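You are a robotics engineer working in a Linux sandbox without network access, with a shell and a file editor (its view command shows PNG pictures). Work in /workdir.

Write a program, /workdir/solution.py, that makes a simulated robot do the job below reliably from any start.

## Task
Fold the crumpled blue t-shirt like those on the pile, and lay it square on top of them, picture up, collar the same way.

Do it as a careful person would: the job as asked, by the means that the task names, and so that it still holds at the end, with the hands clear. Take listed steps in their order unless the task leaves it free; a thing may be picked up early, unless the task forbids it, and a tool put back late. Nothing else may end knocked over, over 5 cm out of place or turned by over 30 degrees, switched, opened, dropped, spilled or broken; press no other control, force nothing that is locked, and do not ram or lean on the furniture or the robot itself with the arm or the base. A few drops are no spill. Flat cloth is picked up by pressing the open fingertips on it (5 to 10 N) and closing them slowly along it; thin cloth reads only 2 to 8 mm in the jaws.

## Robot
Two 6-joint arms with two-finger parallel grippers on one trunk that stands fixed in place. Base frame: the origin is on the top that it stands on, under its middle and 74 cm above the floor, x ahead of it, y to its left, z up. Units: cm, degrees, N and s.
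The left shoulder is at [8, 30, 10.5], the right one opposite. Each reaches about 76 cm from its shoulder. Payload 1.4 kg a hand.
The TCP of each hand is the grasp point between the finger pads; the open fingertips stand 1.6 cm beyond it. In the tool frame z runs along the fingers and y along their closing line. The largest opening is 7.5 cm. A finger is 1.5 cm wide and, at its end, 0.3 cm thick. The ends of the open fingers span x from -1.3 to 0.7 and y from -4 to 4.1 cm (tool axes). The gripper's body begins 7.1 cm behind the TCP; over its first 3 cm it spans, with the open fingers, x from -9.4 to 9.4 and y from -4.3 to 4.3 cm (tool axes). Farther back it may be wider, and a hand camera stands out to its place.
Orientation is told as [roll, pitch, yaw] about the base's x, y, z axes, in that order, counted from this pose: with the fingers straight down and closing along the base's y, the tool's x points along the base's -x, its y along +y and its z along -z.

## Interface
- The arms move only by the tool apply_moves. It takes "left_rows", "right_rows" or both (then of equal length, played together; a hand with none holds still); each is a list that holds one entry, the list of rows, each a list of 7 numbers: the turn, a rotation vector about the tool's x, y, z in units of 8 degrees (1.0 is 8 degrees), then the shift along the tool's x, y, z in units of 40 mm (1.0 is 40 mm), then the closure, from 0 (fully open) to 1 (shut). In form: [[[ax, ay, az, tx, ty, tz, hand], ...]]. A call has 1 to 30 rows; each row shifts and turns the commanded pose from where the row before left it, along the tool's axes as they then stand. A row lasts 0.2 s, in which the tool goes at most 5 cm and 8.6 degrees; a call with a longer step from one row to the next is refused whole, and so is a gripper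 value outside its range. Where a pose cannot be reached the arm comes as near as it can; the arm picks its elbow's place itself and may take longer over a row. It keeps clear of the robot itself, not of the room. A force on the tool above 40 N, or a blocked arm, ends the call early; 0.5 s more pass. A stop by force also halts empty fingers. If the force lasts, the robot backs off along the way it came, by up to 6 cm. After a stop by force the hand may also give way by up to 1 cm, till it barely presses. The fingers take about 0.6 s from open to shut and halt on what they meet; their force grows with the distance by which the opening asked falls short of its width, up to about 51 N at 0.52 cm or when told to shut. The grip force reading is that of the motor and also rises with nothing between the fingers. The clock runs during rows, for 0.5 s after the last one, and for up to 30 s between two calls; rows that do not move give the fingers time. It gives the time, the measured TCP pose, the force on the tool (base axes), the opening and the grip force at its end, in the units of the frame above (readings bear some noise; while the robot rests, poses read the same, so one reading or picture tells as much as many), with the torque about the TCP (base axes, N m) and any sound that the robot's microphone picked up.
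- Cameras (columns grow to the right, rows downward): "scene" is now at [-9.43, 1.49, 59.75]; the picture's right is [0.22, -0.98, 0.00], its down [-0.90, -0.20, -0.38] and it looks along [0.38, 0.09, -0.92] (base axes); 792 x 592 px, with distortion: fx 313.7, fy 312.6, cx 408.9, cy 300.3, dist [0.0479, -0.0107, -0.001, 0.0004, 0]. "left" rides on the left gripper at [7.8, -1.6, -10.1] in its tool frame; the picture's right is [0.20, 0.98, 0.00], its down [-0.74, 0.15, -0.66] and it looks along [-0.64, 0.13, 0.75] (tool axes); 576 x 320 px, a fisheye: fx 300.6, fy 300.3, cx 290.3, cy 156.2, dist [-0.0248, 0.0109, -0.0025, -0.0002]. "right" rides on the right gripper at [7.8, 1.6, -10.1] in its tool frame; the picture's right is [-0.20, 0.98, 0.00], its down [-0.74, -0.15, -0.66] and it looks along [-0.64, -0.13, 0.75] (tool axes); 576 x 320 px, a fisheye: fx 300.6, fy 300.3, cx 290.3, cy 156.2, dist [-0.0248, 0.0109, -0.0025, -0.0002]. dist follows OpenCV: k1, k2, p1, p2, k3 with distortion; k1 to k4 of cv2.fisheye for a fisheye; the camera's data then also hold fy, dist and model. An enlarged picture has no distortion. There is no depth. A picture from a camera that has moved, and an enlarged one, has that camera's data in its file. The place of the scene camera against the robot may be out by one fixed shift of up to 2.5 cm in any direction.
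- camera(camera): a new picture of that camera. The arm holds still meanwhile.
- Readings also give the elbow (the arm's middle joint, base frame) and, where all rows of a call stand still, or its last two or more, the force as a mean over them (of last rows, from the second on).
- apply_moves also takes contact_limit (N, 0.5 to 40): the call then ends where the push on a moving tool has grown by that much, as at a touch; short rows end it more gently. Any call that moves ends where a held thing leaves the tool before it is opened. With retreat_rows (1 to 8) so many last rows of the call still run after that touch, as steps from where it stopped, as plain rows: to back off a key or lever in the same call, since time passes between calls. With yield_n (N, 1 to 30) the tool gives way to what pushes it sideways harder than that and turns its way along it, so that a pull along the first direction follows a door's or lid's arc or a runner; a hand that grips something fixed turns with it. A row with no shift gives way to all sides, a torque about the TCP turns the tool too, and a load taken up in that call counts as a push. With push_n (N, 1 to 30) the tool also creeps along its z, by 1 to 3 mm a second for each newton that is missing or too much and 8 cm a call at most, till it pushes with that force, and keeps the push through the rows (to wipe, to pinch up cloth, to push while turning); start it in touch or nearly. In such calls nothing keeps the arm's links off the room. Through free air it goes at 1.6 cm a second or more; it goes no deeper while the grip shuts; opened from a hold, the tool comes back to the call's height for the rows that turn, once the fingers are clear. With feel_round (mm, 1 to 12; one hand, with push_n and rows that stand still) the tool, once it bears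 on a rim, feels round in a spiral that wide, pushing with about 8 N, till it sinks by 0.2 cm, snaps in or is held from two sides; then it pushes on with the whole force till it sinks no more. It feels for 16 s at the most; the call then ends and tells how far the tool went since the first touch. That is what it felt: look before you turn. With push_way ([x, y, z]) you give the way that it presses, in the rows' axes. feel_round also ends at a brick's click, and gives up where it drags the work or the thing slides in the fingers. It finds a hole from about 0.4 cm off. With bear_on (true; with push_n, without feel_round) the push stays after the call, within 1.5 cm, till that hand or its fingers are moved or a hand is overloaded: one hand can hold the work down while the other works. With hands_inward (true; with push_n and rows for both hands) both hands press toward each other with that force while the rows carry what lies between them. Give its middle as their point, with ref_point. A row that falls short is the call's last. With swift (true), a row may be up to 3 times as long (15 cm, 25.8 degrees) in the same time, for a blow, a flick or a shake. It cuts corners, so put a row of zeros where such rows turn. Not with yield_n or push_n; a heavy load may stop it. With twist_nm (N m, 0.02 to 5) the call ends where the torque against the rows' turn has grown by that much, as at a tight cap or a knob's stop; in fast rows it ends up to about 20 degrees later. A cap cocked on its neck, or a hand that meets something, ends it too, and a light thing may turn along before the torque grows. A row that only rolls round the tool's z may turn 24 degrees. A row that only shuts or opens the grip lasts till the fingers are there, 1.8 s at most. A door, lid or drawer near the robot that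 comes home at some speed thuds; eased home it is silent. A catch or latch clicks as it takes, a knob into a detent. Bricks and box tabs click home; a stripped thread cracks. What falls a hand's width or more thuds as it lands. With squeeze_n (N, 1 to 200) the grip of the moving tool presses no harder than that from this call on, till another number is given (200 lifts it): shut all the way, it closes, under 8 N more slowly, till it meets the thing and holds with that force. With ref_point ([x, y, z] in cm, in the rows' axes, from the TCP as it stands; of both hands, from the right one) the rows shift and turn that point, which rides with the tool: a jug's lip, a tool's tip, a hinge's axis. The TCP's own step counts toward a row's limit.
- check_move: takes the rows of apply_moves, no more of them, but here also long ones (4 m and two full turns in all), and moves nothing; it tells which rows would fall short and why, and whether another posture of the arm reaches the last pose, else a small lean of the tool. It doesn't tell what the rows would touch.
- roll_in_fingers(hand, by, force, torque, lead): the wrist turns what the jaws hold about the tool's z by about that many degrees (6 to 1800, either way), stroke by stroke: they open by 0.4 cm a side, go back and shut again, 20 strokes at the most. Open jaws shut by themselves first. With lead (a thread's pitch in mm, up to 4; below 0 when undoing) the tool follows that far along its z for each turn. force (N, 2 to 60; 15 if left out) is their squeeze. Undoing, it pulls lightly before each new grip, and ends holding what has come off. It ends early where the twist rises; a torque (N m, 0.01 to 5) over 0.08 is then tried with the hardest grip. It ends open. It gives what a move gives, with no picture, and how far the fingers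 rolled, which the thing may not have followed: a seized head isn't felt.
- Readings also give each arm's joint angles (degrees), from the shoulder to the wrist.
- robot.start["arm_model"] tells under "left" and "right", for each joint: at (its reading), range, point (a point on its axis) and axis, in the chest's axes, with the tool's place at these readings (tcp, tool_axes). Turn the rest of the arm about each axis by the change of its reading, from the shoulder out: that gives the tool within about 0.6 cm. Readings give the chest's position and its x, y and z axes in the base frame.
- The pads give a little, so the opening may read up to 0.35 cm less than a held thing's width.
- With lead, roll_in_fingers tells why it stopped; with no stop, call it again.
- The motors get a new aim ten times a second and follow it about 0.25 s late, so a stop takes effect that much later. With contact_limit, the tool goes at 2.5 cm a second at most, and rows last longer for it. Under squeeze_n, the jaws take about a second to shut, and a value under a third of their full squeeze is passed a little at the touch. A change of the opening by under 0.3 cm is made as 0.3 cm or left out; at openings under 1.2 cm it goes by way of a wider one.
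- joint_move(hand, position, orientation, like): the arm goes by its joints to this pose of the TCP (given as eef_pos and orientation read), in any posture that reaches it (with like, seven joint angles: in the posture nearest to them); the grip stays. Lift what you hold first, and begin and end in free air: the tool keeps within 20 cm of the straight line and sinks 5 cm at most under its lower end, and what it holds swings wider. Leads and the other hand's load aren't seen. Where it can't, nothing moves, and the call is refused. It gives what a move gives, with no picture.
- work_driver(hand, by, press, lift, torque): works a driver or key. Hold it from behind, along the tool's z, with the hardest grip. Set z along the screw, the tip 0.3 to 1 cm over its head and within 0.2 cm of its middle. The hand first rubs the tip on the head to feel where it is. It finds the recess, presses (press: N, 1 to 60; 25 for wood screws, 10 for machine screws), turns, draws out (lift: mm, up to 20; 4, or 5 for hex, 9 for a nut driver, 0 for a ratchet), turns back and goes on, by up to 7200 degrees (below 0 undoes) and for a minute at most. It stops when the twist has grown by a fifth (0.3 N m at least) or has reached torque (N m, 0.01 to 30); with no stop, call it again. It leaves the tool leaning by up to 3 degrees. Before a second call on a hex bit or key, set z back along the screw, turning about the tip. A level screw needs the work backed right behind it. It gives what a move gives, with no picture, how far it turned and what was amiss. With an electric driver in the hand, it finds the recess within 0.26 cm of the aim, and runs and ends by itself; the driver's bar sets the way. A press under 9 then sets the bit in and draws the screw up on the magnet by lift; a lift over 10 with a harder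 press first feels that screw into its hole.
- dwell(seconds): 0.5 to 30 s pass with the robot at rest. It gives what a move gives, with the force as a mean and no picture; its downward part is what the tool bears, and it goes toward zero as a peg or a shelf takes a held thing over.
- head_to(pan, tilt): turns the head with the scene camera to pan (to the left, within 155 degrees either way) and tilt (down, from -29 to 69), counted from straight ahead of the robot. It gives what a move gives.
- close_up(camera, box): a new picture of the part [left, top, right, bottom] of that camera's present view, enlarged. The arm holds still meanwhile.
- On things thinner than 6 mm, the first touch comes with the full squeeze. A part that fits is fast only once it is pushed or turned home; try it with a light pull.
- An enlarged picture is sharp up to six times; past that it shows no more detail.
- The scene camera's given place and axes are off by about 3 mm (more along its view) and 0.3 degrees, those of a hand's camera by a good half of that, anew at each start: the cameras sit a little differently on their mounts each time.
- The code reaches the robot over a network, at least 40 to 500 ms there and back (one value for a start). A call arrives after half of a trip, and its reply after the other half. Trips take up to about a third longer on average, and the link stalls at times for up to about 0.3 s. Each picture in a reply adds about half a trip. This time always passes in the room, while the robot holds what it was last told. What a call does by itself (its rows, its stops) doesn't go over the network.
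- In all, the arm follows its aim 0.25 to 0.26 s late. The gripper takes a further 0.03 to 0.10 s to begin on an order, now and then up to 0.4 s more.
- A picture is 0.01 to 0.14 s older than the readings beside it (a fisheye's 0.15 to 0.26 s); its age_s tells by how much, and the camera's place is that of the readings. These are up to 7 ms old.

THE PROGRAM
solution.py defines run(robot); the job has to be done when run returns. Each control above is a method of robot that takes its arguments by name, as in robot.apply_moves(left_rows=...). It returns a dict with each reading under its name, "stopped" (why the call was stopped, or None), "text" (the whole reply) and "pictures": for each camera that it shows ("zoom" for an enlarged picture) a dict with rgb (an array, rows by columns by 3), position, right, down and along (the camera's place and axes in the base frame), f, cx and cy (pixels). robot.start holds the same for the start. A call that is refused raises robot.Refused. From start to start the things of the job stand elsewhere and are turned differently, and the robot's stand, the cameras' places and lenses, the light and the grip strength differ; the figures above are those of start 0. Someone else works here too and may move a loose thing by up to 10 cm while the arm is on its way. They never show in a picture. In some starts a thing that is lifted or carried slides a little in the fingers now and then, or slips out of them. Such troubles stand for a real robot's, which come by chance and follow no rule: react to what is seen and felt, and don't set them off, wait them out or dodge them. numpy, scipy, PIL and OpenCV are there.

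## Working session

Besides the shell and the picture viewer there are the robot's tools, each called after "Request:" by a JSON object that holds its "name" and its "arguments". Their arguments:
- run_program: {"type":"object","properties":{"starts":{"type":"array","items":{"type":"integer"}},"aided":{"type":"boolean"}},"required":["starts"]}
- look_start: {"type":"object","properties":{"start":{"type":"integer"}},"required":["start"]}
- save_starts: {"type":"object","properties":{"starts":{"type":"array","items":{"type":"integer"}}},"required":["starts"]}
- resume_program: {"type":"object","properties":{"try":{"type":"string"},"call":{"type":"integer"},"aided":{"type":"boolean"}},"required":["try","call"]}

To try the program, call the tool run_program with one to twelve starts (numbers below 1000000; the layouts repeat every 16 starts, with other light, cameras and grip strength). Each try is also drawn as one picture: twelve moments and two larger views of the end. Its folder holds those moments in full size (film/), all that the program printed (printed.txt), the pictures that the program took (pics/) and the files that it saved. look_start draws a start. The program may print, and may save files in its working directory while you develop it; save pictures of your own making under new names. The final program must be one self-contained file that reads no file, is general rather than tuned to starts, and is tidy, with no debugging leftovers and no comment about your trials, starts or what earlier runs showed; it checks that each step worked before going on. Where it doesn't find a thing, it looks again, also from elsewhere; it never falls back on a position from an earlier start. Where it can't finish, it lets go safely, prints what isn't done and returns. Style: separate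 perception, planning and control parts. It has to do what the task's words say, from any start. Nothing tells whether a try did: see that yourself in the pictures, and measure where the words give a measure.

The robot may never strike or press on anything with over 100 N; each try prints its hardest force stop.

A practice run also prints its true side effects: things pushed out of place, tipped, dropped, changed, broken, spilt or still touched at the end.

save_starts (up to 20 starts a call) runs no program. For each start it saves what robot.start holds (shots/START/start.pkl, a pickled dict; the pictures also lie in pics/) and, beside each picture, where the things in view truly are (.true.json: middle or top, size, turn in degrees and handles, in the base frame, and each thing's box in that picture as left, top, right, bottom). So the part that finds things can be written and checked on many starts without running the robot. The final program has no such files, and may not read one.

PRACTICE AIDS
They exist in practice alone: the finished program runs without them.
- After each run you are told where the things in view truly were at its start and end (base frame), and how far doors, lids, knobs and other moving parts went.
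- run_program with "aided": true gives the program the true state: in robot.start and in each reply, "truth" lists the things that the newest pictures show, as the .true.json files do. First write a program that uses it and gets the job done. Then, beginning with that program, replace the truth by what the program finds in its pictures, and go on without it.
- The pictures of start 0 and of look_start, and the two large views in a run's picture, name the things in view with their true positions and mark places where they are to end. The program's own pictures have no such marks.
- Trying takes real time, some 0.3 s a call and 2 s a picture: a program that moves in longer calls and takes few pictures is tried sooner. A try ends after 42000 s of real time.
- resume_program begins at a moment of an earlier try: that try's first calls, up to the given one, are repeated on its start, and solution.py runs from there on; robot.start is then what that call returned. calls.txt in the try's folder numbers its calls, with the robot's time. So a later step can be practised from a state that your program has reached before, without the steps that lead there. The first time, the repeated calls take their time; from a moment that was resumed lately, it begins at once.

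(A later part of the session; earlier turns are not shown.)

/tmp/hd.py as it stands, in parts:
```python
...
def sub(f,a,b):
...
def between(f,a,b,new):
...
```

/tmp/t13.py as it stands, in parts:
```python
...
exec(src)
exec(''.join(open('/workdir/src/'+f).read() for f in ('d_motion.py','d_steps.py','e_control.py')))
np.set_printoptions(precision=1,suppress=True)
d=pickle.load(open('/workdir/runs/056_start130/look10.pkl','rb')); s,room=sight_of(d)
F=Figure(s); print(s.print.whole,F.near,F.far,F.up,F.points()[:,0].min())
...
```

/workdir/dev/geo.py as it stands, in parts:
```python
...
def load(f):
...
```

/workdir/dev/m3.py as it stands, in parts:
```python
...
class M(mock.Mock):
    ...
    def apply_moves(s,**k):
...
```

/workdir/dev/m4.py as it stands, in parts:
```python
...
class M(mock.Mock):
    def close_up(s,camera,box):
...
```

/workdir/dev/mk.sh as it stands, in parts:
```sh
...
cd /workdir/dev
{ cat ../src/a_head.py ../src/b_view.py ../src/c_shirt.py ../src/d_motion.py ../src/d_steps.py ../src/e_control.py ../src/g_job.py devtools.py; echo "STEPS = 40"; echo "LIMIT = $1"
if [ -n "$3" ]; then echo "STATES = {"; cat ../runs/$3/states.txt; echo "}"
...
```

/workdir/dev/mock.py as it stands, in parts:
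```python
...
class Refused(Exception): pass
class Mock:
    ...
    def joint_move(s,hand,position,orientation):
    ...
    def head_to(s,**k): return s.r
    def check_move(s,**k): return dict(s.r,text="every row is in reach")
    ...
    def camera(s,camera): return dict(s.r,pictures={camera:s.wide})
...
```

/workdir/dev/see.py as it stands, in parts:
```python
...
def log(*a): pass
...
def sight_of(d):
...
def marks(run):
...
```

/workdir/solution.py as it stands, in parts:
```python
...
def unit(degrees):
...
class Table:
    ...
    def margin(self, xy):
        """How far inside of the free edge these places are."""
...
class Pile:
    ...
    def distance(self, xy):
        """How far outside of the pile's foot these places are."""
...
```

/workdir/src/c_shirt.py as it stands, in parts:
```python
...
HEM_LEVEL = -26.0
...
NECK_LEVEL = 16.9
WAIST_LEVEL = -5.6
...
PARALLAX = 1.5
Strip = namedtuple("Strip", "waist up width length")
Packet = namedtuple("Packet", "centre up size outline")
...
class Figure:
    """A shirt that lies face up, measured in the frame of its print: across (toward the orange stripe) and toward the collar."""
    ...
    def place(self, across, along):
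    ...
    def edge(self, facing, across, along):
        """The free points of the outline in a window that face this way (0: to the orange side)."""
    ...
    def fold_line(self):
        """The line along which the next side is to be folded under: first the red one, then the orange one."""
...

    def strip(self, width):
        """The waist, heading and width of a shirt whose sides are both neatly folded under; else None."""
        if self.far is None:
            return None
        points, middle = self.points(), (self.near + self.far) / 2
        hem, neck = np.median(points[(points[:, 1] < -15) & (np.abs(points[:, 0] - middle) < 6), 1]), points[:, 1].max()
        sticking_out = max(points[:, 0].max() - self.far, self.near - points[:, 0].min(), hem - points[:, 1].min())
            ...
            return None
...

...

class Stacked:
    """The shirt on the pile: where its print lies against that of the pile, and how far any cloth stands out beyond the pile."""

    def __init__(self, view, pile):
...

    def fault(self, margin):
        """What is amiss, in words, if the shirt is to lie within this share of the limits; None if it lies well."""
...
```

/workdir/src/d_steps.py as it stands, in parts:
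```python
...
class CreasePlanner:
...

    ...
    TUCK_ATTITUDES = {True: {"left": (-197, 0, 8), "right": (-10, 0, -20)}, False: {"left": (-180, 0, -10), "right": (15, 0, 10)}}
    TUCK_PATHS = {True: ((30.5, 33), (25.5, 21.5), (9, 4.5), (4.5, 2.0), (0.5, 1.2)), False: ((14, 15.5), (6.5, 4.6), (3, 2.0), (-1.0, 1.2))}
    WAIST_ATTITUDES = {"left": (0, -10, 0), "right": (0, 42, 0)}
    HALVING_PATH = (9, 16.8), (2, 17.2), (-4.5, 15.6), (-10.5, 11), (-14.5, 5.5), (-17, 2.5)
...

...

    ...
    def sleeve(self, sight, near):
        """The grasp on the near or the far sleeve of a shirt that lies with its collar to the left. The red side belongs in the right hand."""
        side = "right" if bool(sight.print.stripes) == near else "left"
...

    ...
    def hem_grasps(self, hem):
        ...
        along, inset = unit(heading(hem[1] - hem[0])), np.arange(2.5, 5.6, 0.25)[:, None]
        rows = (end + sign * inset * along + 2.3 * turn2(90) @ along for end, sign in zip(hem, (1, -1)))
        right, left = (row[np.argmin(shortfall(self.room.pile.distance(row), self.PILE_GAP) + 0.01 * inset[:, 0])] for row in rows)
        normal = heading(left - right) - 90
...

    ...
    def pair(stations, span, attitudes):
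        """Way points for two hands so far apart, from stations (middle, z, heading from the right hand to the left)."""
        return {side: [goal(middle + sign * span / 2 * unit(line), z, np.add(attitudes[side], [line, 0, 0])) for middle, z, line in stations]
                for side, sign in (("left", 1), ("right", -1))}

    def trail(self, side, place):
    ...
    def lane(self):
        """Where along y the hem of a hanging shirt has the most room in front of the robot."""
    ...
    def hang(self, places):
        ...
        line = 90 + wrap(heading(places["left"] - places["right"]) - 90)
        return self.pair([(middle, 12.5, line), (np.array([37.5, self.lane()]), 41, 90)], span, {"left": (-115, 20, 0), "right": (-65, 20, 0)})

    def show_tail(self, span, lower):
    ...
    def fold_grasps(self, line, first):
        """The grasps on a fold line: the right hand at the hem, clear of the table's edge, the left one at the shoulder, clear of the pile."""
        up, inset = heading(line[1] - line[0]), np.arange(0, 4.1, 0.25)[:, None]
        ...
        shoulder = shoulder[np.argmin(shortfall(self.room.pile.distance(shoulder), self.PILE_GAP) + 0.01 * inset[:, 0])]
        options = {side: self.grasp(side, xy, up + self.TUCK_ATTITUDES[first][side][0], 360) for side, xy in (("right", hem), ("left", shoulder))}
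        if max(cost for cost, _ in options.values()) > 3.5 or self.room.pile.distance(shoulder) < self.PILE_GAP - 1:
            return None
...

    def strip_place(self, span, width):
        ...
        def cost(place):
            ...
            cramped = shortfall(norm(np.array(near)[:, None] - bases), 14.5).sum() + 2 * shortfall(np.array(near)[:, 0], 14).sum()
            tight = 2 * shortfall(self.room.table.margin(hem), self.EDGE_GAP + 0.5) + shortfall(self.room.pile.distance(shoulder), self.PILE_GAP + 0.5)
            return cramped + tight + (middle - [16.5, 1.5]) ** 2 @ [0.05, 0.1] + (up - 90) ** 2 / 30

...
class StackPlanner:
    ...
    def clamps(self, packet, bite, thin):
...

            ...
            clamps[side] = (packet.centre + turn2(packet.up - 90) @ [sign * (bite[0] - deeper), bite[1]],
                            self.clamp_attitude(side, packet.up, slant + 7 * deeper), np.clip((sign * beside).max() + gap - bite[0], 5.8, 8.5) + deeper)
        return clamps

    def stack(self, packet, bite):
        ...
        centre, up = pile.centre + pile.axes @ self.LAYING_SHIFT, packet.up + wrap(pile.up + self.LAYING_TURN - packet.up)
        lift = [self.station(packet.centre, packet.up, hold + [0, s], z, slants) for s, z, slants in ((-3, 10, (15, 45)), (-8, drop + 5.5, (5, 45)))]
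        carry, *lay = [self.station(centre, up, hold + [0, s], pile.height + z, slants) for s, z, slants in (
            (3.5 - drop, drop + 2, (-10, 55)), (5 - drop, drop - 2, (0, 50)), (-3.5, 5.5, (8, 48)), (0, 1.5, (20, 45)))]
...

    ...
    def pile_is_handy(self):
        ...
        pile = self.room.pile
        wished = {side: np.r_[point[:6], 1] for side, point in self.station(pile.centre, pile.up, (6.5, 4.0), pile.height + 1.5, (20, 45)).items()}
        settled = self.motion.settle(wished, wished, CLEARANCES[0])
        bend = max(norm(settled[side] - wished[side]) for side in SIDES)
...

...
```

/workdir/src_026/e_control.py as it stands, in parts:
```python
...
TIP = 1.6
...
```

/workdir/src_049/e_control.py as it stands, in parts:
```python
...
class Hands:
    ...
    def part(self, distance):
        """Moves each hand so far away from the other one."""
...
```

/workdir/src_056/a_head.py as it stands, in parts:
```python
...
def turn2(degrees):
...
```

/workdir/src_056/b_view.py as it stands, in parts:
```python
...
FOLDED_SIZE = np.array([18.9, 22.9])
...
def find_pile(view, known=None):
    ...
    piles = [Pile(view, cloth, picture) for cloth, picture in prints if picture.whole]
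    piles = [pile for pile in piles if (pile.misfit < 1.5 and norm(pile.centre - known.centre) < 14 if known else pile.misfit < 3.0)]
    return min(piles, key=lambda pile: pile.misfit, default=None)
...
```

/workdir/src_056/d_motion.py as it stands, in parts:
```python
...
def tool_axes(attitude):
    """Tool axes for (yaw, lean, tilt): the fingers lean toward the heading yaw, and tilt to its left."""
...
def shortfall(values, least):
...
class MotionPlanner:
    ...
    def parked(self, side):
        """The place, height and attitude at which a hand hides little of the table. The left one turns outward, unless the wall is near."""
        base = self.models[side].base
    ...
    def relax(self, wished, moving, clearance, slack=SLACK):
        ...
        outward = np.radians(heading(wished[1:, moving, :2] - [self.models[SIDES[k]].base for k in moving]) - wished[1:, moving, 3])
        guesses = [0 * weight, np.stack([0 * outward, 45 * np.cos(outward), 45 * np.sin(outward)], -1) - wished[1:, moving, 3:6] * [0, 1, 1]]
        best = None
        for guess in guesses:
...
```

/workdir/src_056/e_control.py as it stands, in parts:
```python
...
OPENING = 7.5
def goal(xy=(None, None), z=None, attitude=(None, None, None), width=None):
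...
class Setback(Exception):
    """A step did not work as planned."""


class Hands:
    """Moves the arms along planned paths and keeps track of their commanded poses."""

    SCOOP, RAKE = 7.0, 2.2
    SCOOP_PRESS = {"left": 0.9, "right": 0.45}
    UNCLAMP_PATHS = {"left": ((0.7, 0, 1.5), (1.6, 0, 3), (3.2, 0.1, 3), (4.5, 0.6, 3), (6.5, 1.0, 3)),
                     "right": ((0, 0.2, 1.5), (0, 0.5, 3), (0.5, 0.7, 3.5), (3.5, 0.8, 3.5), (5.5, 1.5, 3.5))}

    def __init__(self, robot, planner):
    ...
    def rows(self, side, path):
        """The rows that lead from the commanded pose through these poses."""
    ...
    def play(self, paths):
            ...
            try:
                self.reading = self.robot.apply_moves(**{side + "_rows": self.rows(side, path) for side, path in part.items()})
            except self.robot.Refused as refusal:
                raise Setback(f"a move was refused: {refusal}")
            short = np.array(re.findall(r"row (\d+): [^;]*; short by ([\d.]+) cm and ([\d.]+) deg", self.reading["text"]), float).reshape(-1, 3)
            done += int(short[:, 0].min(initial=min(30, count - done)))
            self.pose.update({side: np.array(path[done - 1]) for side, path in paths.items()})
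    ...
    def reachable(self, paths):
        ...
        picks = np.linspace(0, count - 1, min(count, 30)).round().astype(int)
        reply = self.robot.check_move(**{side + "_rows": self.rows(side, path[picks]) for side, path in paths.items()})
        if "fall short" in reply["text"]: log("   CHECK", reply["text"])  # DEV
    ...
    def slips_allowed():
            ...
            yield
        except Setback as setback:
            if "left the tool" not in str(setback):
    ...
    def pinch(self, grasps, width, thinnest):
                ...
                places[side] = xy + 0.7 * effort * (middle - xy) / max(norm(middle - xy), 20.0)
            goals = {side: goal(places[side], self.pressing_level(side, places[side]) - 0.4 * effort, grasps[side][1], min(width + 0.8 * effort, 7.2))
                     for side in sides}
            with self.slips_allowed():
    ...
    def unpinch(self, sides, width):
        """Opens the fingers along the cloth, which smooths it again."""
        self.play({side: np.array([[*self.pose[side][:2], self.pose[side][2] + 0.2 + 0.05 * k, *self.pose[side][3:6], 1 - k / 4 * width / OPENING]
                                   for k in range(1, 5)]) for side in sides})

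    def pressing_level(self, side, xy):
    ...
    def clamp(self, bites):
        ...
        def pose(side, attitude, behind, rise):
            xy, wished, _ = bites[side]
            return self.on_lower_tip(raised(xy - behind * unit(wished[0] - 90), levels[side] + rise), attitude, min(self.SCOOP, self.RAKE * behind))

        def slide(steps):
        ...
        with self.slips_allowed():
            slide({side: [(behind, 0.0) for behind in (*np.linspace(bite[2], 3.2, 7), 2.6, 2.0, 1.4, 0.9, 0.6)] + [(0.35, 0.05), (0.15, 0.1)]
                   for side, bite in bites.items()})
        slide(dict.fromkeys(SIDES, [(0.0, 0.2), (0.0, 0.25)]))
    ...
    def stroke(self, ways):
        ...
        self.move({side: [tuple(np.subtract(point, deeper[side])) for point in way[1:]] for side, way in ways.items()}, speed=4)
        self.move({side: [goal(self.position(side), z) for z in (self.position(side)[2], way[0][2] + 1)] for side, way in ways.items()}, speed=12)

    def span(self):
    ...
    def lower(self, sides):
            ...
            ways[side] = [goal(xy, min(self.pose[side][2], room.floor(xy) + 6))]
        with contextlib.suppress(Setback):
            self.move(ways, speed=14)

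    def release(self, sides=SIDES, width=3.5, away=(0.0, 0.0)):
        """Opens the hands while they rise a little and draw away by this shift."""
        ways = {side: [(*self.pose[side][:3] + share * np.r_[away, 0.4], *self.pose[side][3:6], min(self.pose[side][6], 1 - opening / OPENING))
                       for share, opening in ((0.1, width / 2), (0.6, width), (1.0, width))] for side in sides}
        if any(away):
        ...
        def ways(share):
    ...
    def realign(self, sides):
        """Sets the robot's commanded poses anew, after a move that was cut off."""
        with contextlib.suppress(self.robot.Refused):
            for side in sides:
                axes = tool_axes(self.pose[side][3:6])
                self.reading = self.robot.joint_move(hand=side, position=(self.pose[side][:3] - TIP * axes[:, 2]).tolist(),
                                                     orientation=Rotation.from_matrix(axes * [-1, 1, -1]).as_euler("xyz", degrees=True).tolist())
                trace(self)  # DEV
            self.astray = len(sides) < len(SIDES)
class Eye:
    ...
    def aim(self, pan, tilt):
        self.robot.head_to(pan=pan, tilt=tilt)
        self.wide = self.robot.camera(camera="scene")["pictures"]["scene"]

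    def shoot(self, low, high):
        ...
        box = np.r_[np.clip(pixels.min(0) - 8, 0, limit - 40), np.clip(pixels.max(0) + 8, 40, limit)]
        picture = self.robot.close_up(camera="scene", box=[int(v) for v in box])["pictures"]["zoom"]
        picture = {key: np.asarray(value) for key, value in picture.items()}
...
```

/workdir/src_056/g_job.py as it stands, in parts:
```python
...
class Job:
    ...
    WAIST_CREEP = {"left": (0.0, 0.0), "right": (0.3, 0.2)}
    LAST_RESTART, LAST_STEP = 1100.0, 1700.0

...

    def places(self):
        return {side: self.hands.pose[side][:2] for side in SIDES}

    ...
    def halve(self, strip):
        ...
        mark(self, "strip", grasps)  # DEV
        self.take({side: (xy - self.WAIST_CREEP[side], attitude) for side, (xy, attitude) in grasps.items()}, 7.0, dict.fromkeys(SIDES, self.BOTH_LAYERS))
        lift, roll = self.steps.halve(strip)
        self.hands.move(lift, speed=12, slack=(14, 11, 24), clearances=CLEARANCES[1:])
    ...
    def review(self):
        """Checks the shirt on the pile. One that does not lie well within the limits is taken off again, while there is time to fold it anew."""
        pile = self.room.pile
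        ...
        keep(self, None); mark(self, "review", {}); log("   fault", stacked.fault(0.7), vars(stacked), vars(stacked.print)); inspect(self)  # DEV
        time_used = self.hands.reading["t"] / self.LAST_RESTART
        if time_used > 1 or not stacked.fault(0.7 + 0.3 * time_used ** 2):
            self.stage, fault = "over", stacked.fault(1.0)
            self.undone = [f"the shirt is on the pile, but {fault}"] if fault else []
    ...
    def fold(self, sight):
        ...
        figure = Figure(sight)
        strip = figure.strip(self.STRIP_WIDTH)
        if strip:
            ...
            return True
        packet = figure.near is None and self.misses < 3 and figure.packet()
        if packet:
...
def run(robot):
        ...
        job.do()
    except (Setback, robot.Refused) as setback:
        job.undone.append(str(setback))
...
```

View /workdir/pics/t.png

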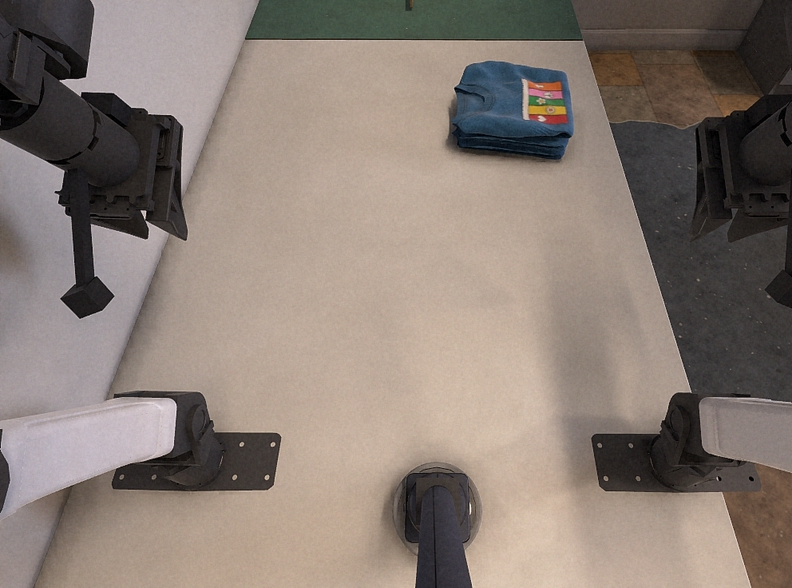

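```bash
cd /workdir && cat > /tmp/e2.py <<'E'
exec(open('/tmp/hd.py').read())
sub('b_view.py',"if known else pile.misfit < 3.0)]","if known else pile.misfit < 4.5)]")

between('c_shirt.py','    def strip(self, width):','class Stacked:','''    def strip(self, width, lenience):
        """The waist, heading, width and length of a shirt whose sides are both neatly folded under; else None."""
        if self.far is None:
            return None
        points, middle = self.points(), (self.near + self.far) / 2
        lower_end = points[(points[:, 1] < 0) & (np.abs(points[:, 0] - middle) < min(6, (self.far - self.near) / 2 - 1)), 1]
        hem, neck = np.median(lower_end), points[:, 1].max()
        sticking_out = max(points[:, 0].max() - self.far, self.near - points[:, 0].min(), hem - points[:, 1].min())
        log("   strip", np.array([self.near, self.far, hem, neck, sticking_out]))  # DEV
        errors = np.abs([self.far - self.near - width, neck - hem - NECK_LEVEL + HEM_LEVEL, middle, sticking_out])
        if (errors < lenience * np.array([2.5, 3.0, 2.0, 2.0])).all():
            return Strip(self.place(middle, (neck + hem) / 2 - 0.1), self.up, self.far - self.near, neck - hem)
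        return None

    def packet(self, lenience):
        """The middle, heading, size and outline of a shirt that is neatly folded to the size of those on the pile; else None."""
        near, far = (self.edge(facing, across, (WAIST_LEVEL + 1, 11)) for facing, across in ((180, (-12.5, -5)), (0, (5, 13))))
        fold = self.edge(-90, (-6, 6), (WAIST_LEVEL - 4, WAIST_LEVEL + 4))
        if min(len(near), len(far), len(fold)) < 30:
            return None
        askew = np.arctan(np.mean([np.polyfit(side[:, 1], side[:, 0], 1)[0] for side in (near, far)]))
        self.up -= np.degrees(askew)
        near, far, fold = (points @ turn2(np.degrees(askew)).T for points in (near, far, fold))
        points = self.points()
        low, high = np.array([np.median(near[:, 0]), np.median(fold[:, 1])]), np.array([np.median(far[:, 0]), points[:, 1].max()])
        sticking_out = np.r_[low - points.min(0), points[:, 0].max() - high[0]]
        log("   packet", low, high, sticking_out, np.ptp(points[:, 0]), self.up)  # DEV
        high[0] -= PARALLAX
        errors = np.r_[np.abs(high - low - FOLDED_SIZE), np.ptp(points[:, 0]) - PARALLAX - FOLDED_SIZE[0], sticking_out]
        if (errors < lenience * np.array([2.5, 2.5, 3.0, 2.0, 2.0, 2.5])).all():
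            return Packet(self.place(*(low + high) / 2), self.up, high - low, points - (low + high) / 2)
        return None


''')
sub('c_shirt.py','''        lower_end = points[(points[:, 1] < 0) & (np.abs(points[:, 0] - middle) < min(6, (self.far - self.near) / 2 - 1)), 1]
        hem, neck = np.median(lower_end), points[:, 1].max()
''','''        hem, neck = np.median(points[(points[:, 1] < 0) & (np.abs(points[:, 0] - middle) < 6), 1]), points[:, 1].max()
''')

sub('e_control.py','''    """A step did not work as planned."""

''','''    """A step did not work as planned."""


def ask(robot, control, **arguments):
    """Calls one of the robot's controls. A refusal is a setback."""
    try:
        return getattr(robot, control)(**arguments)
    except robot.Refused as refusal:
        raise Setback(f"{control} was refused: {refusal}") from None

''')
sub('e_control.py','''            try:
                self.reading = self.robot.apply_moves(**{side + "_rows": self.rows(side, path) for side, path in part.items()})
            except self.robot.Refused as refusal:
                raise Setback(f"a move was refused: {refusal}")
''','''            self.reading = ask(self.robot, "apply_moves", **{side + "_rows": self.rows(side, path) for side, path in part.items()})
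''')
sub('e_control.py','self.robot.check_move(**{','ask(self.robot, "check_move", **{')
sub('e_control.py','''        with contextlib.suppress(self.robot.Refused):
            for side in sides:
                axes = tool_axes(self.pose[side][3:6])
                self.reading = self.robot.joint_move(hand=side, position=(self.pose[side][:3] - TIP * axes[:, 2]).tolist(),
                                                     orientation=Rotation.from_matrix(axes * [-1, 1, -1]).as_euler("xyz", degrees=True).tolist())
''','''        with contextlib.suppress(Setback):
            for side in sides:
                axes = tool_axes(self.pose[side][3:6])
                self.reading = ask(self.robot, "joint_move", hand=side, position=(self.pose[side][:3] - TIP * axes[:, 2]).tolist(),
                                   orientation=Rotation.from_matrix(axes * [-1, 1, -1]).as_euler("xyz", degrees=True).tolist())
''')
sub('e_control.py','self.robot.head_to(pan=pan, tilt=tilt)','ask(self.robot, "head_to", pan=pan, tilt=tilt)')
sub('e_control.py','self.robot.camera(camera="scene")','ask(self.robot, "camera", camera="scene")')
sub('e_control.py','self.robot.close_up(camera="scene", box','ask(self.robot, "close_up", camera="scene", box')

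sub('g_job.py','LAST_RESTART, LAST_STEP = 1100.0, 1700.0','LAST_RESTART, LAST_STEP = 1350.0, 1750.0')
sub('g_job.py','''    def places(self):
''','''    def lenience(self):
        """By how much the limits for a good fold are widened, as the time for doing it anew runs out."""
        return 1 + 0.6 * (self.hands.reading["t"] / self.LAST_RESTART) ** 2

    def places(self):
''')
sub('g_job.py','''        time_used = self.hands.reading["t"] / self.LAST_RESTART
        if time_used > 1 or not stacked.fault(0.7 + 0.3 * time_used ** 2):
''','''        if self.hands.reading["t"] > self.LAST_RESTART or not stacked.fault(min(0.7 * self.lenience(), 1.0)):
''')
sub('g_job.py','figure.strip(self.STRIP_WIDTH)','figure.strip(self.STRIP_WIDTH, self.lenience())')
sub('g_job.py','figure.packet()','figure.packet(self.lenience())')
sub('g_job.py','except (Setback, robot.Refused) as setback:','except Setback as setback:')
E
python3 /tmp/e2.py && bash dev/mk.sh 600 && cat > /tmp/t17.py <<'E'
import sys
sys.argv=['x']
src=open('/workdir/dev/see.py').read().split("if __name__")[0]
exec(src)
import glob
n=[0,0]
for run in sorted(glob.glob('/workdir/runs/04[6-9]*')+glob.glob('/workdir/runs/05*')):
    for k,ls in marks(run).items():
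        l=ls[0][0]
        if l not in('strip','packet','reopen','tuck'): continue
        try: d=pickle.load(open(f'{run}/look{k:02d}.pkl','rb')); s,room=sight_of(d)
        except Exception: continue
        L=1+0.6*(d['t']/1350)**2; F=Figure(s)
        r='strip' if F.strip(17.4,L) else 'packet' if F.near is None and F.packet(L) else 'tuck' if F.fold_line() else None
        n[r==l]+=1
        if r!=l: print(run[-14:],k,l,r)
print(n)
E
python3 /tmp/t17.py; python3 /tmp/t13.py | tail -3
```

```text
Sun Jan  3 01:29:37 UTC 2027
ns/046_start67 8 packet None
ns/046_start73 10 packet None
ns/046_start76 11 packet None
ns/046_start78 8 packet None
s/056_start101 9 reopen strip
s/056_start103 9 reopen strip
s/056_start103 11 reopen strip
s/056_start106 9 reopen strip
s/056_start106 12 packet None
s/056_start106 25 packet None
s/056_start108 10 reopen strip
s/056_start108 12 reopen strip
s/056_start112 20 packet None
s/056_start114 9 reopen strip
s/056_start130 9 reopen strip
[15, 203]
 [  3.5 -26.7]]
(array([ 31.3, -16.7]), array([28.9, 19.8]))
0.9480197967550552 1.6911282038013322 {'right': (array([ 31.3, -16. ]), array([108.8,   0. ,   0. ])), 'left': (array([29.2, 16.6]), array([-86.2,   0. ,   0. ]))}
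```

```bash
cd /workdir && cat > dev/final.py <<'E'
import re,ast,collections
parts=[open('/workdir/src/'+f).read() for f in ('a_head.py','b_view.py','c_shirt.py','d_motion.py','d_steps.py','e_control.py','g_job.py')]
head='''"""Folds a crumpled t-shirt like those on the pile and lays it square on top of them.

The shirt is drawn out and hung between the hands till its hem shows, spread by the hem, folded under at both sides and
in half, and laid on the pile. Every step is checked in a picture; a fold that came out badly is opened and done anew.
"""

'''
text=head+'\n\n\n'.join(''.join(l for l in p.splitlines(True) if '# DEV' not in l).strip('\n') for p in parts)+'\n'
open('/workdir/solution.py','w').write(text)
tree=ast.parse(text); used=collections.Counter(); defined=set()
for n in ast.walk(tree):
    if isinstance(n,ast.Name): (used.update([n.id]) if isinstance(n.ctx,ast.Load) else defined.add(n.id))
    elif isinstance(n,ast.Attribute): (used.update([n.attr]) if isinstance(n.ctx,ast.Load) else defined.add(n.attr))
    elif isinstance(n,(ast.FunctionDef,ast.ClassDef)): defined.add(n.name)
    elif isinstance(n,ast.alias): defined.add(n.asname or n.name)
    elif isinstance(n,ast.arg): defined.add(n.arg)
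print('unused:',sorted(d for d in defined if not used[d]))
import builtins
names={n.id for n in ast.walk(tree) if isinstance(n,ast.Name) and isinstance(n.ctx,ast.Load)}
print('undefined:',sorted(n for n in names if n not in defined and not hasattr(builtins,n) and n not in('setback','refusal')))
for f in ast.walk(tree):
    if isinstance(f,ast.FunctionDef):
        st={n.id for n in ast.walk(f) if isinstance(n,ast.Name) and isinstance(n.ctx,ast.Store)}|{a.arg for a in f.args.args}
        ld={n.id for n in ast.walk(f) if isinstance(n,ast.Name) and isinstance(n.ctx,ast.Load)}
        if st-ld-{'_','self'}: print(f.name,st-ld)
print(len(text.splitlines()),'lines; longest',max(map(len,text.splitlines())))
E
python3 dev/final.py; grep -n -i -E "log\(|mark\(|trace|DEV|truth|trial|start [0-9]" solution.py; awk 'length>140{print FILENAME":"NR": "length}' solution.py
```

```text
unused: ['_', '__init__', 'run']
undefined: []
1608 lines; longest 154
92:    grey = cv2.GaussianBlur(np.log(picture["rgb"].mean(2).astype(np.float32) + 20), (0, 0), 1.2)
129:        slope = np.stack(np.gradient(np.log(lightness + 0.1)), -1)
302:        shade = np.log(view.at(view.colour[..., 1:].mean(-1), self.points[:, None] + depths[:, None] * self.inward[:, None]) + 0.02)
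solution.py:614: 141
solution.py:653: 141
solution.py:693: 143
solution.py:742: 141
solution.py:763: 143
solution.py:785: 143
solution.py:790: 146
solution.py:803: 151
solution.py:875: 152
solution.py:882: 149
solution.py:898: 147
solution.py:1053: 144
solution.py:1096: 150
solution.py:1109: 146
solution.py:1144: 148
solution.py:1155: 141
solution.py:1176: 146
solution.py:1206: 143
solution.py:1448: 154
solution.py:1499: 145
```

```bash
cd /workdir && cp solution.py /tmp/before.py && cat > /tmp/e3.py <<'E'
exec(open('/tmp/hd.py').read())
def w(f,a,b): sub(f,a,b)
w('d_motion.py','''"""The place, height and attitude at which a hand hides little of the table. The left one turns outward, unless the wall is near."""''','''"""The place, height and attitude at which a hand hides little. The left one turns outward, unless the wall is near."""''')
w('d_motion.py','''        guesses = [0 * weight, np.stack([0 * outward, 45 * np.cos(outward), 45 * np.sin(outward)], -1) - wished[1:, moving, 3:6] * [0, 1, 1]]''','''        guesses = [0 * weight,
                   np.stack([0 * outward, 45 * np.cos(outward), 45 * np.sin(outward)], -1) - wished[1:, moving, 3:6] * [0, 1, 1]]''')
w('d_steps.py','''(0.5, 1.2)), False: ((14,''','''(0.5, 1.2)),
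                  False: ((14,''')
w('d_steps.py','''"""The grasp on the near or the far sleeve of a shirt that lies with its collar to the left. The red side belongs in the right hand."""''','''"""The grasp on the near or the far sleeve of a shirt whose collar is to the left. The right hand takes the red side."""''')
w('d_steps.py','''        rows = (end + sign * inset * along + 2.3 * turn2(90) @ along for end, sign in zip(hem, (1, -1)))
''','''        rows = (end + sign * inset * along + 2.3 * turn2(90) @ along for end, sign in zip(hem, (1, -1)))
''')
w('d_steps.py','''        return {side: [goal(middle + sign * span / 2 * unit(line), z, np.add(attitudes[side], [line, 0, 0])) for middle, z, line in stations]
''','''        return {side: [goal(middle + sign * span / 2 * unit(line), z, np.add(attitudes[side], [line, 0, 0]))
                       for middle, z, line in stations]
''')
w('d_steps.py','''(np.array([37.5, self.lane()]), 41, 90)], span, {"left"''','''(np.array([37.5, self.lane()]), 41, 90)], span,
                         {"left"''')
w('d_steps.py','''"""The grasps on a fold line: the right hand at the hem, clear of the table's edge, the left one at the shoulder, clear of the pile."""''','''"""The grasps on a fold line: the right hand's at the hem, clear of the table's edge; the left one's clear of the pile."""''')
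w('d_steps.py','''[first][side][0], 360) for side, xy in''','''[first][side][0], 360)
                   for side, xy in''')
w('d_steps.py','''            tight = 2 * shortfall(self.room.table.margin(hem), self.EDGE_GAP + 0.5) + shortfall(self.room.pile.distance(shoulder), self.PILE_GAP + 0.5)
''','''            tight = (2 * shortfall(self.room.table.margin(hem), self.EDGE_GAP + 0.5)
                     + shortfall(self.room.pile.distance(shoulder), self.PILE_GAP + 0.5))
''')
w('d_steps.py','''slant + 7 * deeper), np.clip(''','''slant + 7 * deeper),
                            np.clip(''')
w('d_steps.py','''hold + [0, s], z, slants) for s, z, slants in ((-3''','''hold + [0, s], z, slants)
                for s, z, slants in ((-3''')
w('d_steps.py','''        wished = {side: np.r_[point[:6], 1] for side, point in self.station''','''        wished = {side: np.r_[point[:6], 1]
                  for side, point in self.station''')
w('e_control.py','''            short = np.array(re.findall(r"row (\\d+): [^;]*; short by ([\\d.]+) cm and ([\\d.]+) deg", self.reading["text"]), float).reshape(-1, 3)
''','''            short = np.array(re.findall(r"row (\\d+): [^;]*; short by ([\\d.]+) cm and ([\\d.]+) deg", self.reading["text"]),
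                             float).reshape(-1, 3)
''')
w('e_control.py','''- 0.4 * effort, grasps[side][1], min(width + 0.8 * effort, 7.2))
                     for side in sides}''','''- 0.4 * effort, grasps[side][1],
                                min(width + 0.8 * effort, 7.2)) for side in sides}''')
w('e_control.py','''*self.pose[side][3:6], 1 - k / 4 * width / OPENING]
                                   for k in range(1, 5)])''','''*self.pose[side][3:6],
                                    1 - k / 4 * width / OPENING] for k in range(1, 5)])''')
w('e_control.py','''levels[side] + rise), attitude, min(self.SCOOP''','''levels[side] + rise), attitude,
                                     min(self.SCOOP''')
w('e_control.py','''            slide({side: [(behind, 0.0) for behind in (*np.linspace(bite[2], 3.2, 7), 2.6, 2.0, 1.4, 0.9, 0.6)] + [(0.35, 0.05), (0.15, 0.1)]
                   for side, bite in bites.items()})''','''            slide({side: [(behind, 0.0) for behind in (*np.linspace(bite[2], 3.2, 7), 2.6, 2.0, 1.4, 0.9, 0.6)]
                   + [(0.35, 0.05), (0.15, 0.1)] for side, bite in bites.items()})''')
w('e_control.py','''way[0][2] + 1)] for side, way in ways.items()}, speed=12)''','''way[0][2] + 1)]
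                   for side, way in ways.items()}, speed=12)''')
w('e_control.py','''*self.pose[side][3:6], min(self.pose[side][6], 1 - opening / OPENING))
''','''*self.pose[side][3:6],
                        min(self.pose[side][6], 1 - opening / OPENING))
''')
w('g_job.py','''in grasps.items()}, 7.0, dict.fromkeys''','''in grasps.items()}, 7.0,
                  dict.fromkeys''')
w('g_job.py','''"""Checks the shirt on the pile. One that does not lie well within the limits is taken off again, while there is time to fold it anew."""''','''"""Checks the shirt on the pile. One that is not well within the limits is taken off, while there is time to fold it anew."""''')
E
python3 /tmp/e3.py && python3 dev/final.py && awk 'length>140{print FILENAME":"NR": "length}' solution.py; python3 - <<'E'
import ast
def d(f):
    t=ast.parse(open(f).read())
    for n in ast.walk(t):
        if isinstance(n,(ast.FunctionDef,ast.ClassDef)) and ast.get_docstring(n): n.body=n.body[1:]
    return ast.dump(t)
print(d('/tmp/before.py')==d('/workdir/solution.py'))
E
cat > dev/m5.py <<'E'
# m5.py layout run:looks : the final file on recorded pictures
import sys,os,runpy,pickle,numpy as np,glob,time
sys.path.insert(0,'/workdir/dev'); import mock
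g=runpy.run_path('/workdir/solution.py'); n=int(sys.argv[1])
class M(mock.Mock):
    def close_up(s,camera,box):
        if not s.pics: raise mock.Refused('no more pictures')
        return dict(s.r,pictures={'zoom':s.pics.pop(0)})
    def apply_moves(s,**k):
        r=super().apply_moves(**k)
        for q in ('left','right'):
            if getattr(s,'thick',0): r[q+'_gripper_width']=max(r[q+'_gripper_width'],.7)
        return r
r=M(n,[]); 
def L(run,k): return [dict(p[0]) for p in pickle.load(open(f'/workdir/runs/{run}/look{k:02d}.pkl','rb'))['pics']]
run,ks=sys.argv[2].split(':'); ks=list(map(int,ks.split(',')))
r.pics=[L(run,1)[0]]+[p for k in ks[:-1] for p in L(run,k)]+L(run,ks[-1])[-1:]
g['Eye'].calibrate=lambda s:True
J=g['Job']; st=J.stack
def stack(s,p): r.thick=1; return st(s,p)
J.stack=stack; ad=J.advance
def advance(s): ad(s); print(s.stage,r.r['t'],end=' | ')
J.advance=advance
g['run'](r)
E
python3 dev/m5.py 1 054_start97:1,2,3,4,5,6,7,8,9,10,11
```

```text
unused: ['_', '__init__', 'run']
undefined: []
1622 lines; longest 139
True
heap 9.6 | heap 27.0 | heap 43.2 | heap 48.6 | heap 68.2 | spread 92.8 | one side 117.6 | strip 137.2 | packet 158.0 | stacked 214.0 | over 214.0 | Done: the shirt lies folded on the pile.
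```

```bash
cd /workdir && cp solution.py final_057.py && cp -r src src_057 && md5sum solution.py
```

```text
39ef1c209c47f0a0a981c3e8b82aadd1  solution.py
```

Request:
{"name": "run_program", "arguments": {"starts": [1002,1003,1004,1005,1006,1007,1008,1009,1010,1011,1012,1013]}}

```text
start 1002: the program ran to its end; ended at 1092 s after 632 calls; force stops 0; side effects: none; picture: runs/057_start1002/film.png
truly, at the start (base frame, cm): blue t-shirt middle [30.0, 9.1, 2.4], its own corners (two of the hem, then the upper outer ends) [[28.1, 6.7, 0.1], [30.6, 7.1, 0.1], [32.6, 13.9, 0.1], [33.6, 1.6, 0.7]], the middle of its top edge [26.4, 13.9, 1.0], 23% lying open; folded blue t-shirt middle [53.3, 32.3, 3.1], turned 46.0 degrees; folded blue t-shirt middle [54.0, 32.8, 1.0], turned 44.0 degrees
truly, at the end (base frame, cm): blue t-shirt middle [54.3, 31.7, 5.3], its own corners (two of the hem, then the upper outer ends) [[45.6, 34.3, 4.8], [51.2, 40.6, 4.6], [48.4, 33.7, 5.9], [51.5, 36.9, 4.7]], the middle of its top edge [45.6, 39.1, 4.3], 29% lying open; folded blue t-shirt middle [52.4, 31.6, 3.1], turned 47.0 degrees; folded blue t-shirt middle [53.0, 32.1, 1.0], turned 44.0 degrees
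Done: the shirt lies folded on the pile.

start 1003: the program ran to its end; ended at 1190 s after 709 calls; force stops 0; side effects: none; picture: runs/057_start1003/film.png
truly, at the start (base frame, cm): blue t-shirt middle [21.3, 5.4, 2.4], its own corners (two of the hem, then the upper outer ends) [[19.6, 2.9, 0.1], [22.0, 3.5, 0.1], [23.3, 10.5, 0.1], [25.6, -1.6, 0.7]], the middle of its top edge [17.1, 9.8, 1.0], 23% lying open; folded blue t-shirt middle [46.2, 25.2, 3.1], turned 46.0 degrees; folded blue t-shirt middle [46.9, 25.7, 1.0], turned 44.0 degrees
truly, at the end (base frame, cm): blue t-shirt middle [48.1, 25.0, 5.4], its own corners (two of the hem, then the upper outer ends) [[40.9, 26.7, 4.3], [45.4, 36.7, 4.7], [44.0, 27.6, 6.0], [43.4, 28.6, 6.0]], the middle of its top edge [40.0, 31.4, 5.2], 28% lying open; folded blue t-shirt middle [46.3, 25.2, 3.1], turned 46.0 degrees; folded blue t-shirt middle [46.9, 25.7, 1.0], turned 44.0 degrees
Done: the shirt lies folded on the pile.

start 1004: the program ran to its end; ended at 1294 s after 774 calls; force stops 0; side effects: none; picture: runs/057_start1004/film.png
truly, at the start (base frame, cm): blue t-shirt middle [30.0, 8.8, 2.4], its own corners (two of the hem, then the upper outer ends) [[27.6, 7.0, 0.1], [30.0, 6.7, 0.1], [33.6, 12.9, 0.1], [31.7, 0.8, 0.7]], the middle of its top edge [27.6, 14.4, 1.0], 23% lying open; folded blue t-shirt middle [53.3, 32.3, 3.1], turned 46.0 degrees; folded blue t-shirt middle [54.0, 32.8, 1.0], turned 44.0 degrees
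truly, at the end (base frame, cm): blue t-shirt middle [54.0, 33.1, 5.3], its own corners (two of the hem, then the upper outer ends) [[44.5, 35.5, 5.3], [51.6, 45.5, 4.3], [48.5, 34.1, 5.4], [49.6, 37.1, 4.7]], the middle of its top edge [45.3, 38.8, 4.4], 28% lying open; folded blue t-shirt middle [53.3, 32.3, 3.1], turned 46.0 degrees; folded blue t-shirt middle [54.0, 32.8, 1.0], turned 44.0 degrees
Done: the shirt lies folded on the pile.

start 1005: the program ran to its end; ended at 1445 s after 934 calls; force stops 2, the hardest at 40 N; side effects: none; picture: runs/057_start1005/film.png
truly, at the start (base frame, cm): blue t-shirt middle [30.7, -16.6, 2.4], its own corners (two of the hem, then the upper outer ends) [[27.7, -16.1, 0.1], [29.3, -18.1, 0.1], [36.2, -16.4, 0.1], [26.1, -23.4, 0.7]], the middle of its top edge [33.1, -11.0, 1.0], 23% lying open; folded blue t-shirt middle [70.5, -14.9, 3.1], turned 1.0 degrees; folded blue t-shirt middle [71.3, -15.0, 1.0], turned -1.0 degrees
truly, at the end (base frame, cm): blue t-shirt middle [71.2, -16.4, 5.5], its own corners (two of the hem, then the upper outer ends) [[67.7, -6.8, 4.8], [76.1, -9.0, 4.7], [69.9, -11.5, 4.9], [73.1, -14.1, 4.7]], the middle of its top edge [70.7, -5.1, 4.3], 28% lying open
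Done: the shirt lies folded on the pile.

start 1006: the program ran to its end; ended at 230 s after 155 calls; force stops 0; side effects: none; picture: runs/057_start1006/film.png
truly, at the start (base frame, cm): blue t-shirt middle [19.0, 5.9, 2.4], its own corners (two of the hem, then the upper outer ends) [[16.6, 4.1, 0.1], [19.0, 3.8, 0.1], [22.8, 9.8, 0.1], [20.5, -2.2, 0.7]], the middle of its top edge [16.8, 11.5, 1.0], 23% lying open; folded blue t-shirt middle [46.2, 25.2, 3.1], turned 46.0 degrees; folded blue t-shirt middle [46.9, 25.7, 1.0], turned 44.0 degrees
truly, at the end (base frame, cm): blue t-shirt middle [47.3, 24.5, 5.3], its own corners (two of the hem, then the upper outer ends) [[36.7, 25.4, 4.9], [44.2, 35.1, 4.7], [41.5, 27.3, 5.2], [45.5, 29.5, 4.7]], the middle of its top edge [39.3, 33.1, 4.3], 30% lying open; folded blue t-shirt middle [46.2, 25.1, 3.1], turned 46.0 degrees; folded blue t-shirt middle [46.8, 25.7, 1.0], turned 44.0 degrees
Done: the shirt lies folded on the pile.

start 1007: the program ran to its end; ended at 264 s after 162 calls; force stops 0; side effects: none; picture: runs/057_start1007/film.png
truly, at the start (base frame, cm): blue t-shirt middle [25.3, 0.3, 2.4], its own corners (two of the hem, then the upper outer ends) [[24.9, -2.7, 0.1], [26.8, -1.0, 0.1], [24.8, 5.8, 0.1], [32.3, -4.0, 0.7]], the middle of its top edge [19.6, 2.5, 1.0], 23% lying open; folded blue t-shirt middle [46.2, 25.2, 3.1], turned 46.0 degrees; folded blue t-shirt middle [46.9, 25.7, 1.0], turned 44.0 degrees
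truly, at the end (base frame, cm): blue t-shirt middle [47.4, 24.7, 5.4], its own corners (two of the hem, then the upper outer ends) [[37.5, 28.7, 4.7], [43.4, 33.4, 5.4], [42.3, 26.9, 5.3], [46.4, 29.5, 4.9]], the middle of its top edge [39.3, 32.1, 4.3], 28% lying open; folded blue t-shirt middle [46.3, 25.2, 3.1], turned 46.0 degrees; folded blue t-shirt middle [46.9, 25.7, 1.0], turned 44.0 degrees
Done: the shirt lies folded on the pile.

start 1008: the program ran to its end; ended at 258 s after 153 calls; force stops 0; side effects: none; picture: runs/057_start1008/film.png
truly, at the start (base frame, cm): blue t-shirt middle [20.4, -3.6, 2.4], its own corners (two of the hem, then the upper outer ends) [[18.2, -5.6, 0.1], [20.7, -5.6, 0.1], [23.6, 0.8, 0.1], [22.9, -11.4, 0.7]], the middle of its top edge [17.5, 1.7, 1.0], 23% lying open; folded blue t-shirt middle [42.7, 21.7, 3.1], turned 46.0 degrees; folded blue t-shirt middle [43.3, 22.2, 1.0], turned 44.0 degrees
truly, at the end (base frame, cm): blue t-shirt middle [43.8, 21.0, 5.4], its own corners (two of the hem, then the upper outer ends) [[34.7, 25.0, 4.3], [40.5, 30.5, 4.6], [40.7, 27.2, 5.1], [43.1, 26.3, 5.4]], the middle of its top edge [35.6, 29.1, 4.3], 29% lying open; folded blue t-shirt middle [42.7, 21.7, 3.1], turned 46.0 degrees; folded blue t-shirt middle [43.4, 22.2, 1.0], turned 44.0 degrees
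Done: the shirt lies folded on the pile.

start 1009: the program ran to its end; ended at 565 s after 276 calls; force stops 0; side effects: none; picture: runs/057_start1009/film.png
truly, at the start (base frame, cm): blue t-shirt middle [26.2, -1.0, 2.4], its own corners (two of the hem, then the upper outer ends) [[25.0, -3.8, 0.1], [27.2, -2.8, 0.1], [27.3, 4.3, 0.1], [31.7, -7.2, 0.7]], the middle of its top edge [21.3, 2.6, 1.0], 24% lying open; folded blue t-shirt middle [46.2, 25.2, 3.1], turned 46.0 degrees; folded blue t-shirt middle [46.9, 25.7, 1.0], turned 44.0 degrees
truly, at the end (base frame, cm): blue t-shirt middle [47.5, 24.4, 5.4], its own corners (two of the hem, then the upper outer ends) [[38.4, 27.8, 4.3], [43.7, 34.6, 5.3], [42.9, 29.5, 4.9], [46.0, 30.5, 5.1]], the middle of its top edge [38.3, 31.6, 4.3], 28% lying open; folded blue t-shirt middle [46.2, 25.2, 3.1], turned 46.0 degrees; folded blue t-shirt middle [46.9, 25.7, 1.0], turned 44.0 degrees
Done: the shirt lies folded on the pile.

start 1010: the program ran to its end; ended at 533 s after 327 calls; force stops 1, the hardest at 40 N; side effects: none; picture: runs/057_start1010/film.png
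truly, at the start (base frame, cm): blue t-shirt middle [15.9, -4.8, 2.4], its own corners (two of the hem, then the upper outer ends) [[14.4, -7.5, 0.1], [16.8, -6.7, 0.1], [17.5, 0.4, 0.1], [20.7, -11.5, 0.7]], the middle of its top edge [11.5, -0.7, 1.0], 23% lying open; folded blue t-shirt middle [42.7, 21.7, 3.1], turned 46.0 degrees; folded blue t-shirt middle [43.3, 22.2, 1.0], turned 44.0 degrees
truly, at the end (base frame, cm): blue t-shirt middle [43.5, 20.5, 5.5], its own corners (two of the hem, then the upper outer ends) [[35.3, 23.6, 4.8], [41.8, 32.7, 4.6], [42.6, 21.3, 5.1], [41.3, 24.2, 4.7]], the middle of its top edge [35.3, 28.1, 4.3], 28% lying open; folded blue t-shirt middle [42.7, 21.6, 3.1], turned 46.0 degrees; folded blue t-shirt middle [43.3, 22.2, 1.0], turned 44.0 degrees
Done: the shirt lies folded on the pile.

start 1011: the program ran to its end; ended at 263 s after 157 calls; force stops 0; side effects: none; picture: runs/057_start1011/film.png
truly, at the start (base frame, cm): blue t-shirt middle [18.0, 1.6, 2.4], its own corners (two of the hem, then the upper outer ends) [[17.0, -1.2, 0.1], [19.2, 0.0, 0.1], [18.7, 7.0, 0.1], [24.0, -4.0, 0.7]], the middle of its top edge [12.9, 4.9, 1.0], 23% lying open; folded blue t-shirt middle [46.2, 25.2, 3.1], turned 46.0 degrees; folded blue t-shirt middle [46.9, 25.7, 1.0], turned 44.0 degrees
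truly, at the end (base frame, cm): blue t-shirt middle [47.2, 25.1, 5.3], its own corners (two of the hem, then the upper outer ends) [[36.6, 30.1, 5.0], [45.8, 36.7, 5.2], [43.7, 29.3, 5.5], [44.5, 29.6, 4.6]], the middle of its top edge [38.1, 31.4, 4.8], 28% lying open; folded blue t-shirt middle [46.2, 25.2, 3.1], turned 46.0 degrees; folded blue t-shirt middle [46.9, 25.7, 1.0], turned 44.0 degrees
Done: the shirt lies folded on the pile.

start 1012: the program ran to its end; ended at 688 s after 409 calls; force stops 0; side effects: none; picture: runs/057_start1012/film.png
truly, at the start (base frame, cm): blue t-shirt middle [17.6, -1.0, 2.4], its own corners (two of the hem, then the upper outer ends) [[16.1, -3.6, 0.1], [18.5, -2.9, 0.1], [19.4, 4.2, 0.1], [22.3, -7.8, 0.7]], the middle of its top edge [13.3, 3.2, 1.0], 24% lying open; folded blue t-shirt middle [46.2, 25.2, 3.1], turned 46.0 degrees; folded blue t-shirt middle [46.9, 25.7, 1.0], turned 44.0 degrees
truly, at the end (base frame, cm): blue t-shirt middle [47.3, 25.1, 5.3], its own corners (two of the hem, then the upper outer ends) [[36.0, 26.6, 4.3], [46.7, 37.3, 5.1], [42.7, 29.4, 5.2], [44.4, 29.0, 4.6]], the middle of its top edge [37.1, 30.6, 4.3], 31% lying open; folded blue t-shirt middle [46.2, 25.2, 3.1], turned 46.0 degrees; folded blue t-shirt middle [46.9, 25.7, 1.0], turned 44.0 degrees
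Done: the shirt lies folded on the pile.

start 1013: the program ran to its end; ended at 497 s after 289 calls; force stops 0; side effects: none; picture: runs/057_start1013/film.png
truly, at the start (base frame, cm): blue t-shirt middle [27.2, 3.4, 2.4], its own corners (two of the hem, then the upper outer ends) [[26.1, 0.6, 0.1], [28.3, 1.7, 0.1], [28.2, 8.8, 0.1], [32.9, -2.6, 0.7]], the middle of its top edge [22.3, 6.9, 1.0], 24% lying open; folded blue t-shirt middle [46.2, 25.2, 3.1], turned 46.0 degrees; folded blue t-shirt middle [46.9, 25.7, 1.0], turned 44.0 degrees
truly, at the end (base frame, cm): blue t-shirt middle [46.7, 23.8, 5.5], its own corners (two of the hem, then the upper outer ends) [[37.8, 27.0, 4.8], [42.9, 34.9, 5.0], [41.4, 23.9, 5.8], [45.6, 27.2, 5.3]], the middle of its top edge [39.3, 31.6, 4.3], 27% lying open; folded blue t-shirt middle [46.2, 25.1, 3.1], turned 46.0 degrees; folded blue t-shirt middle [46.8, 25.7, 1.0], turned 44.0 degrees
Done: the shirt lies folded on the pile.
```

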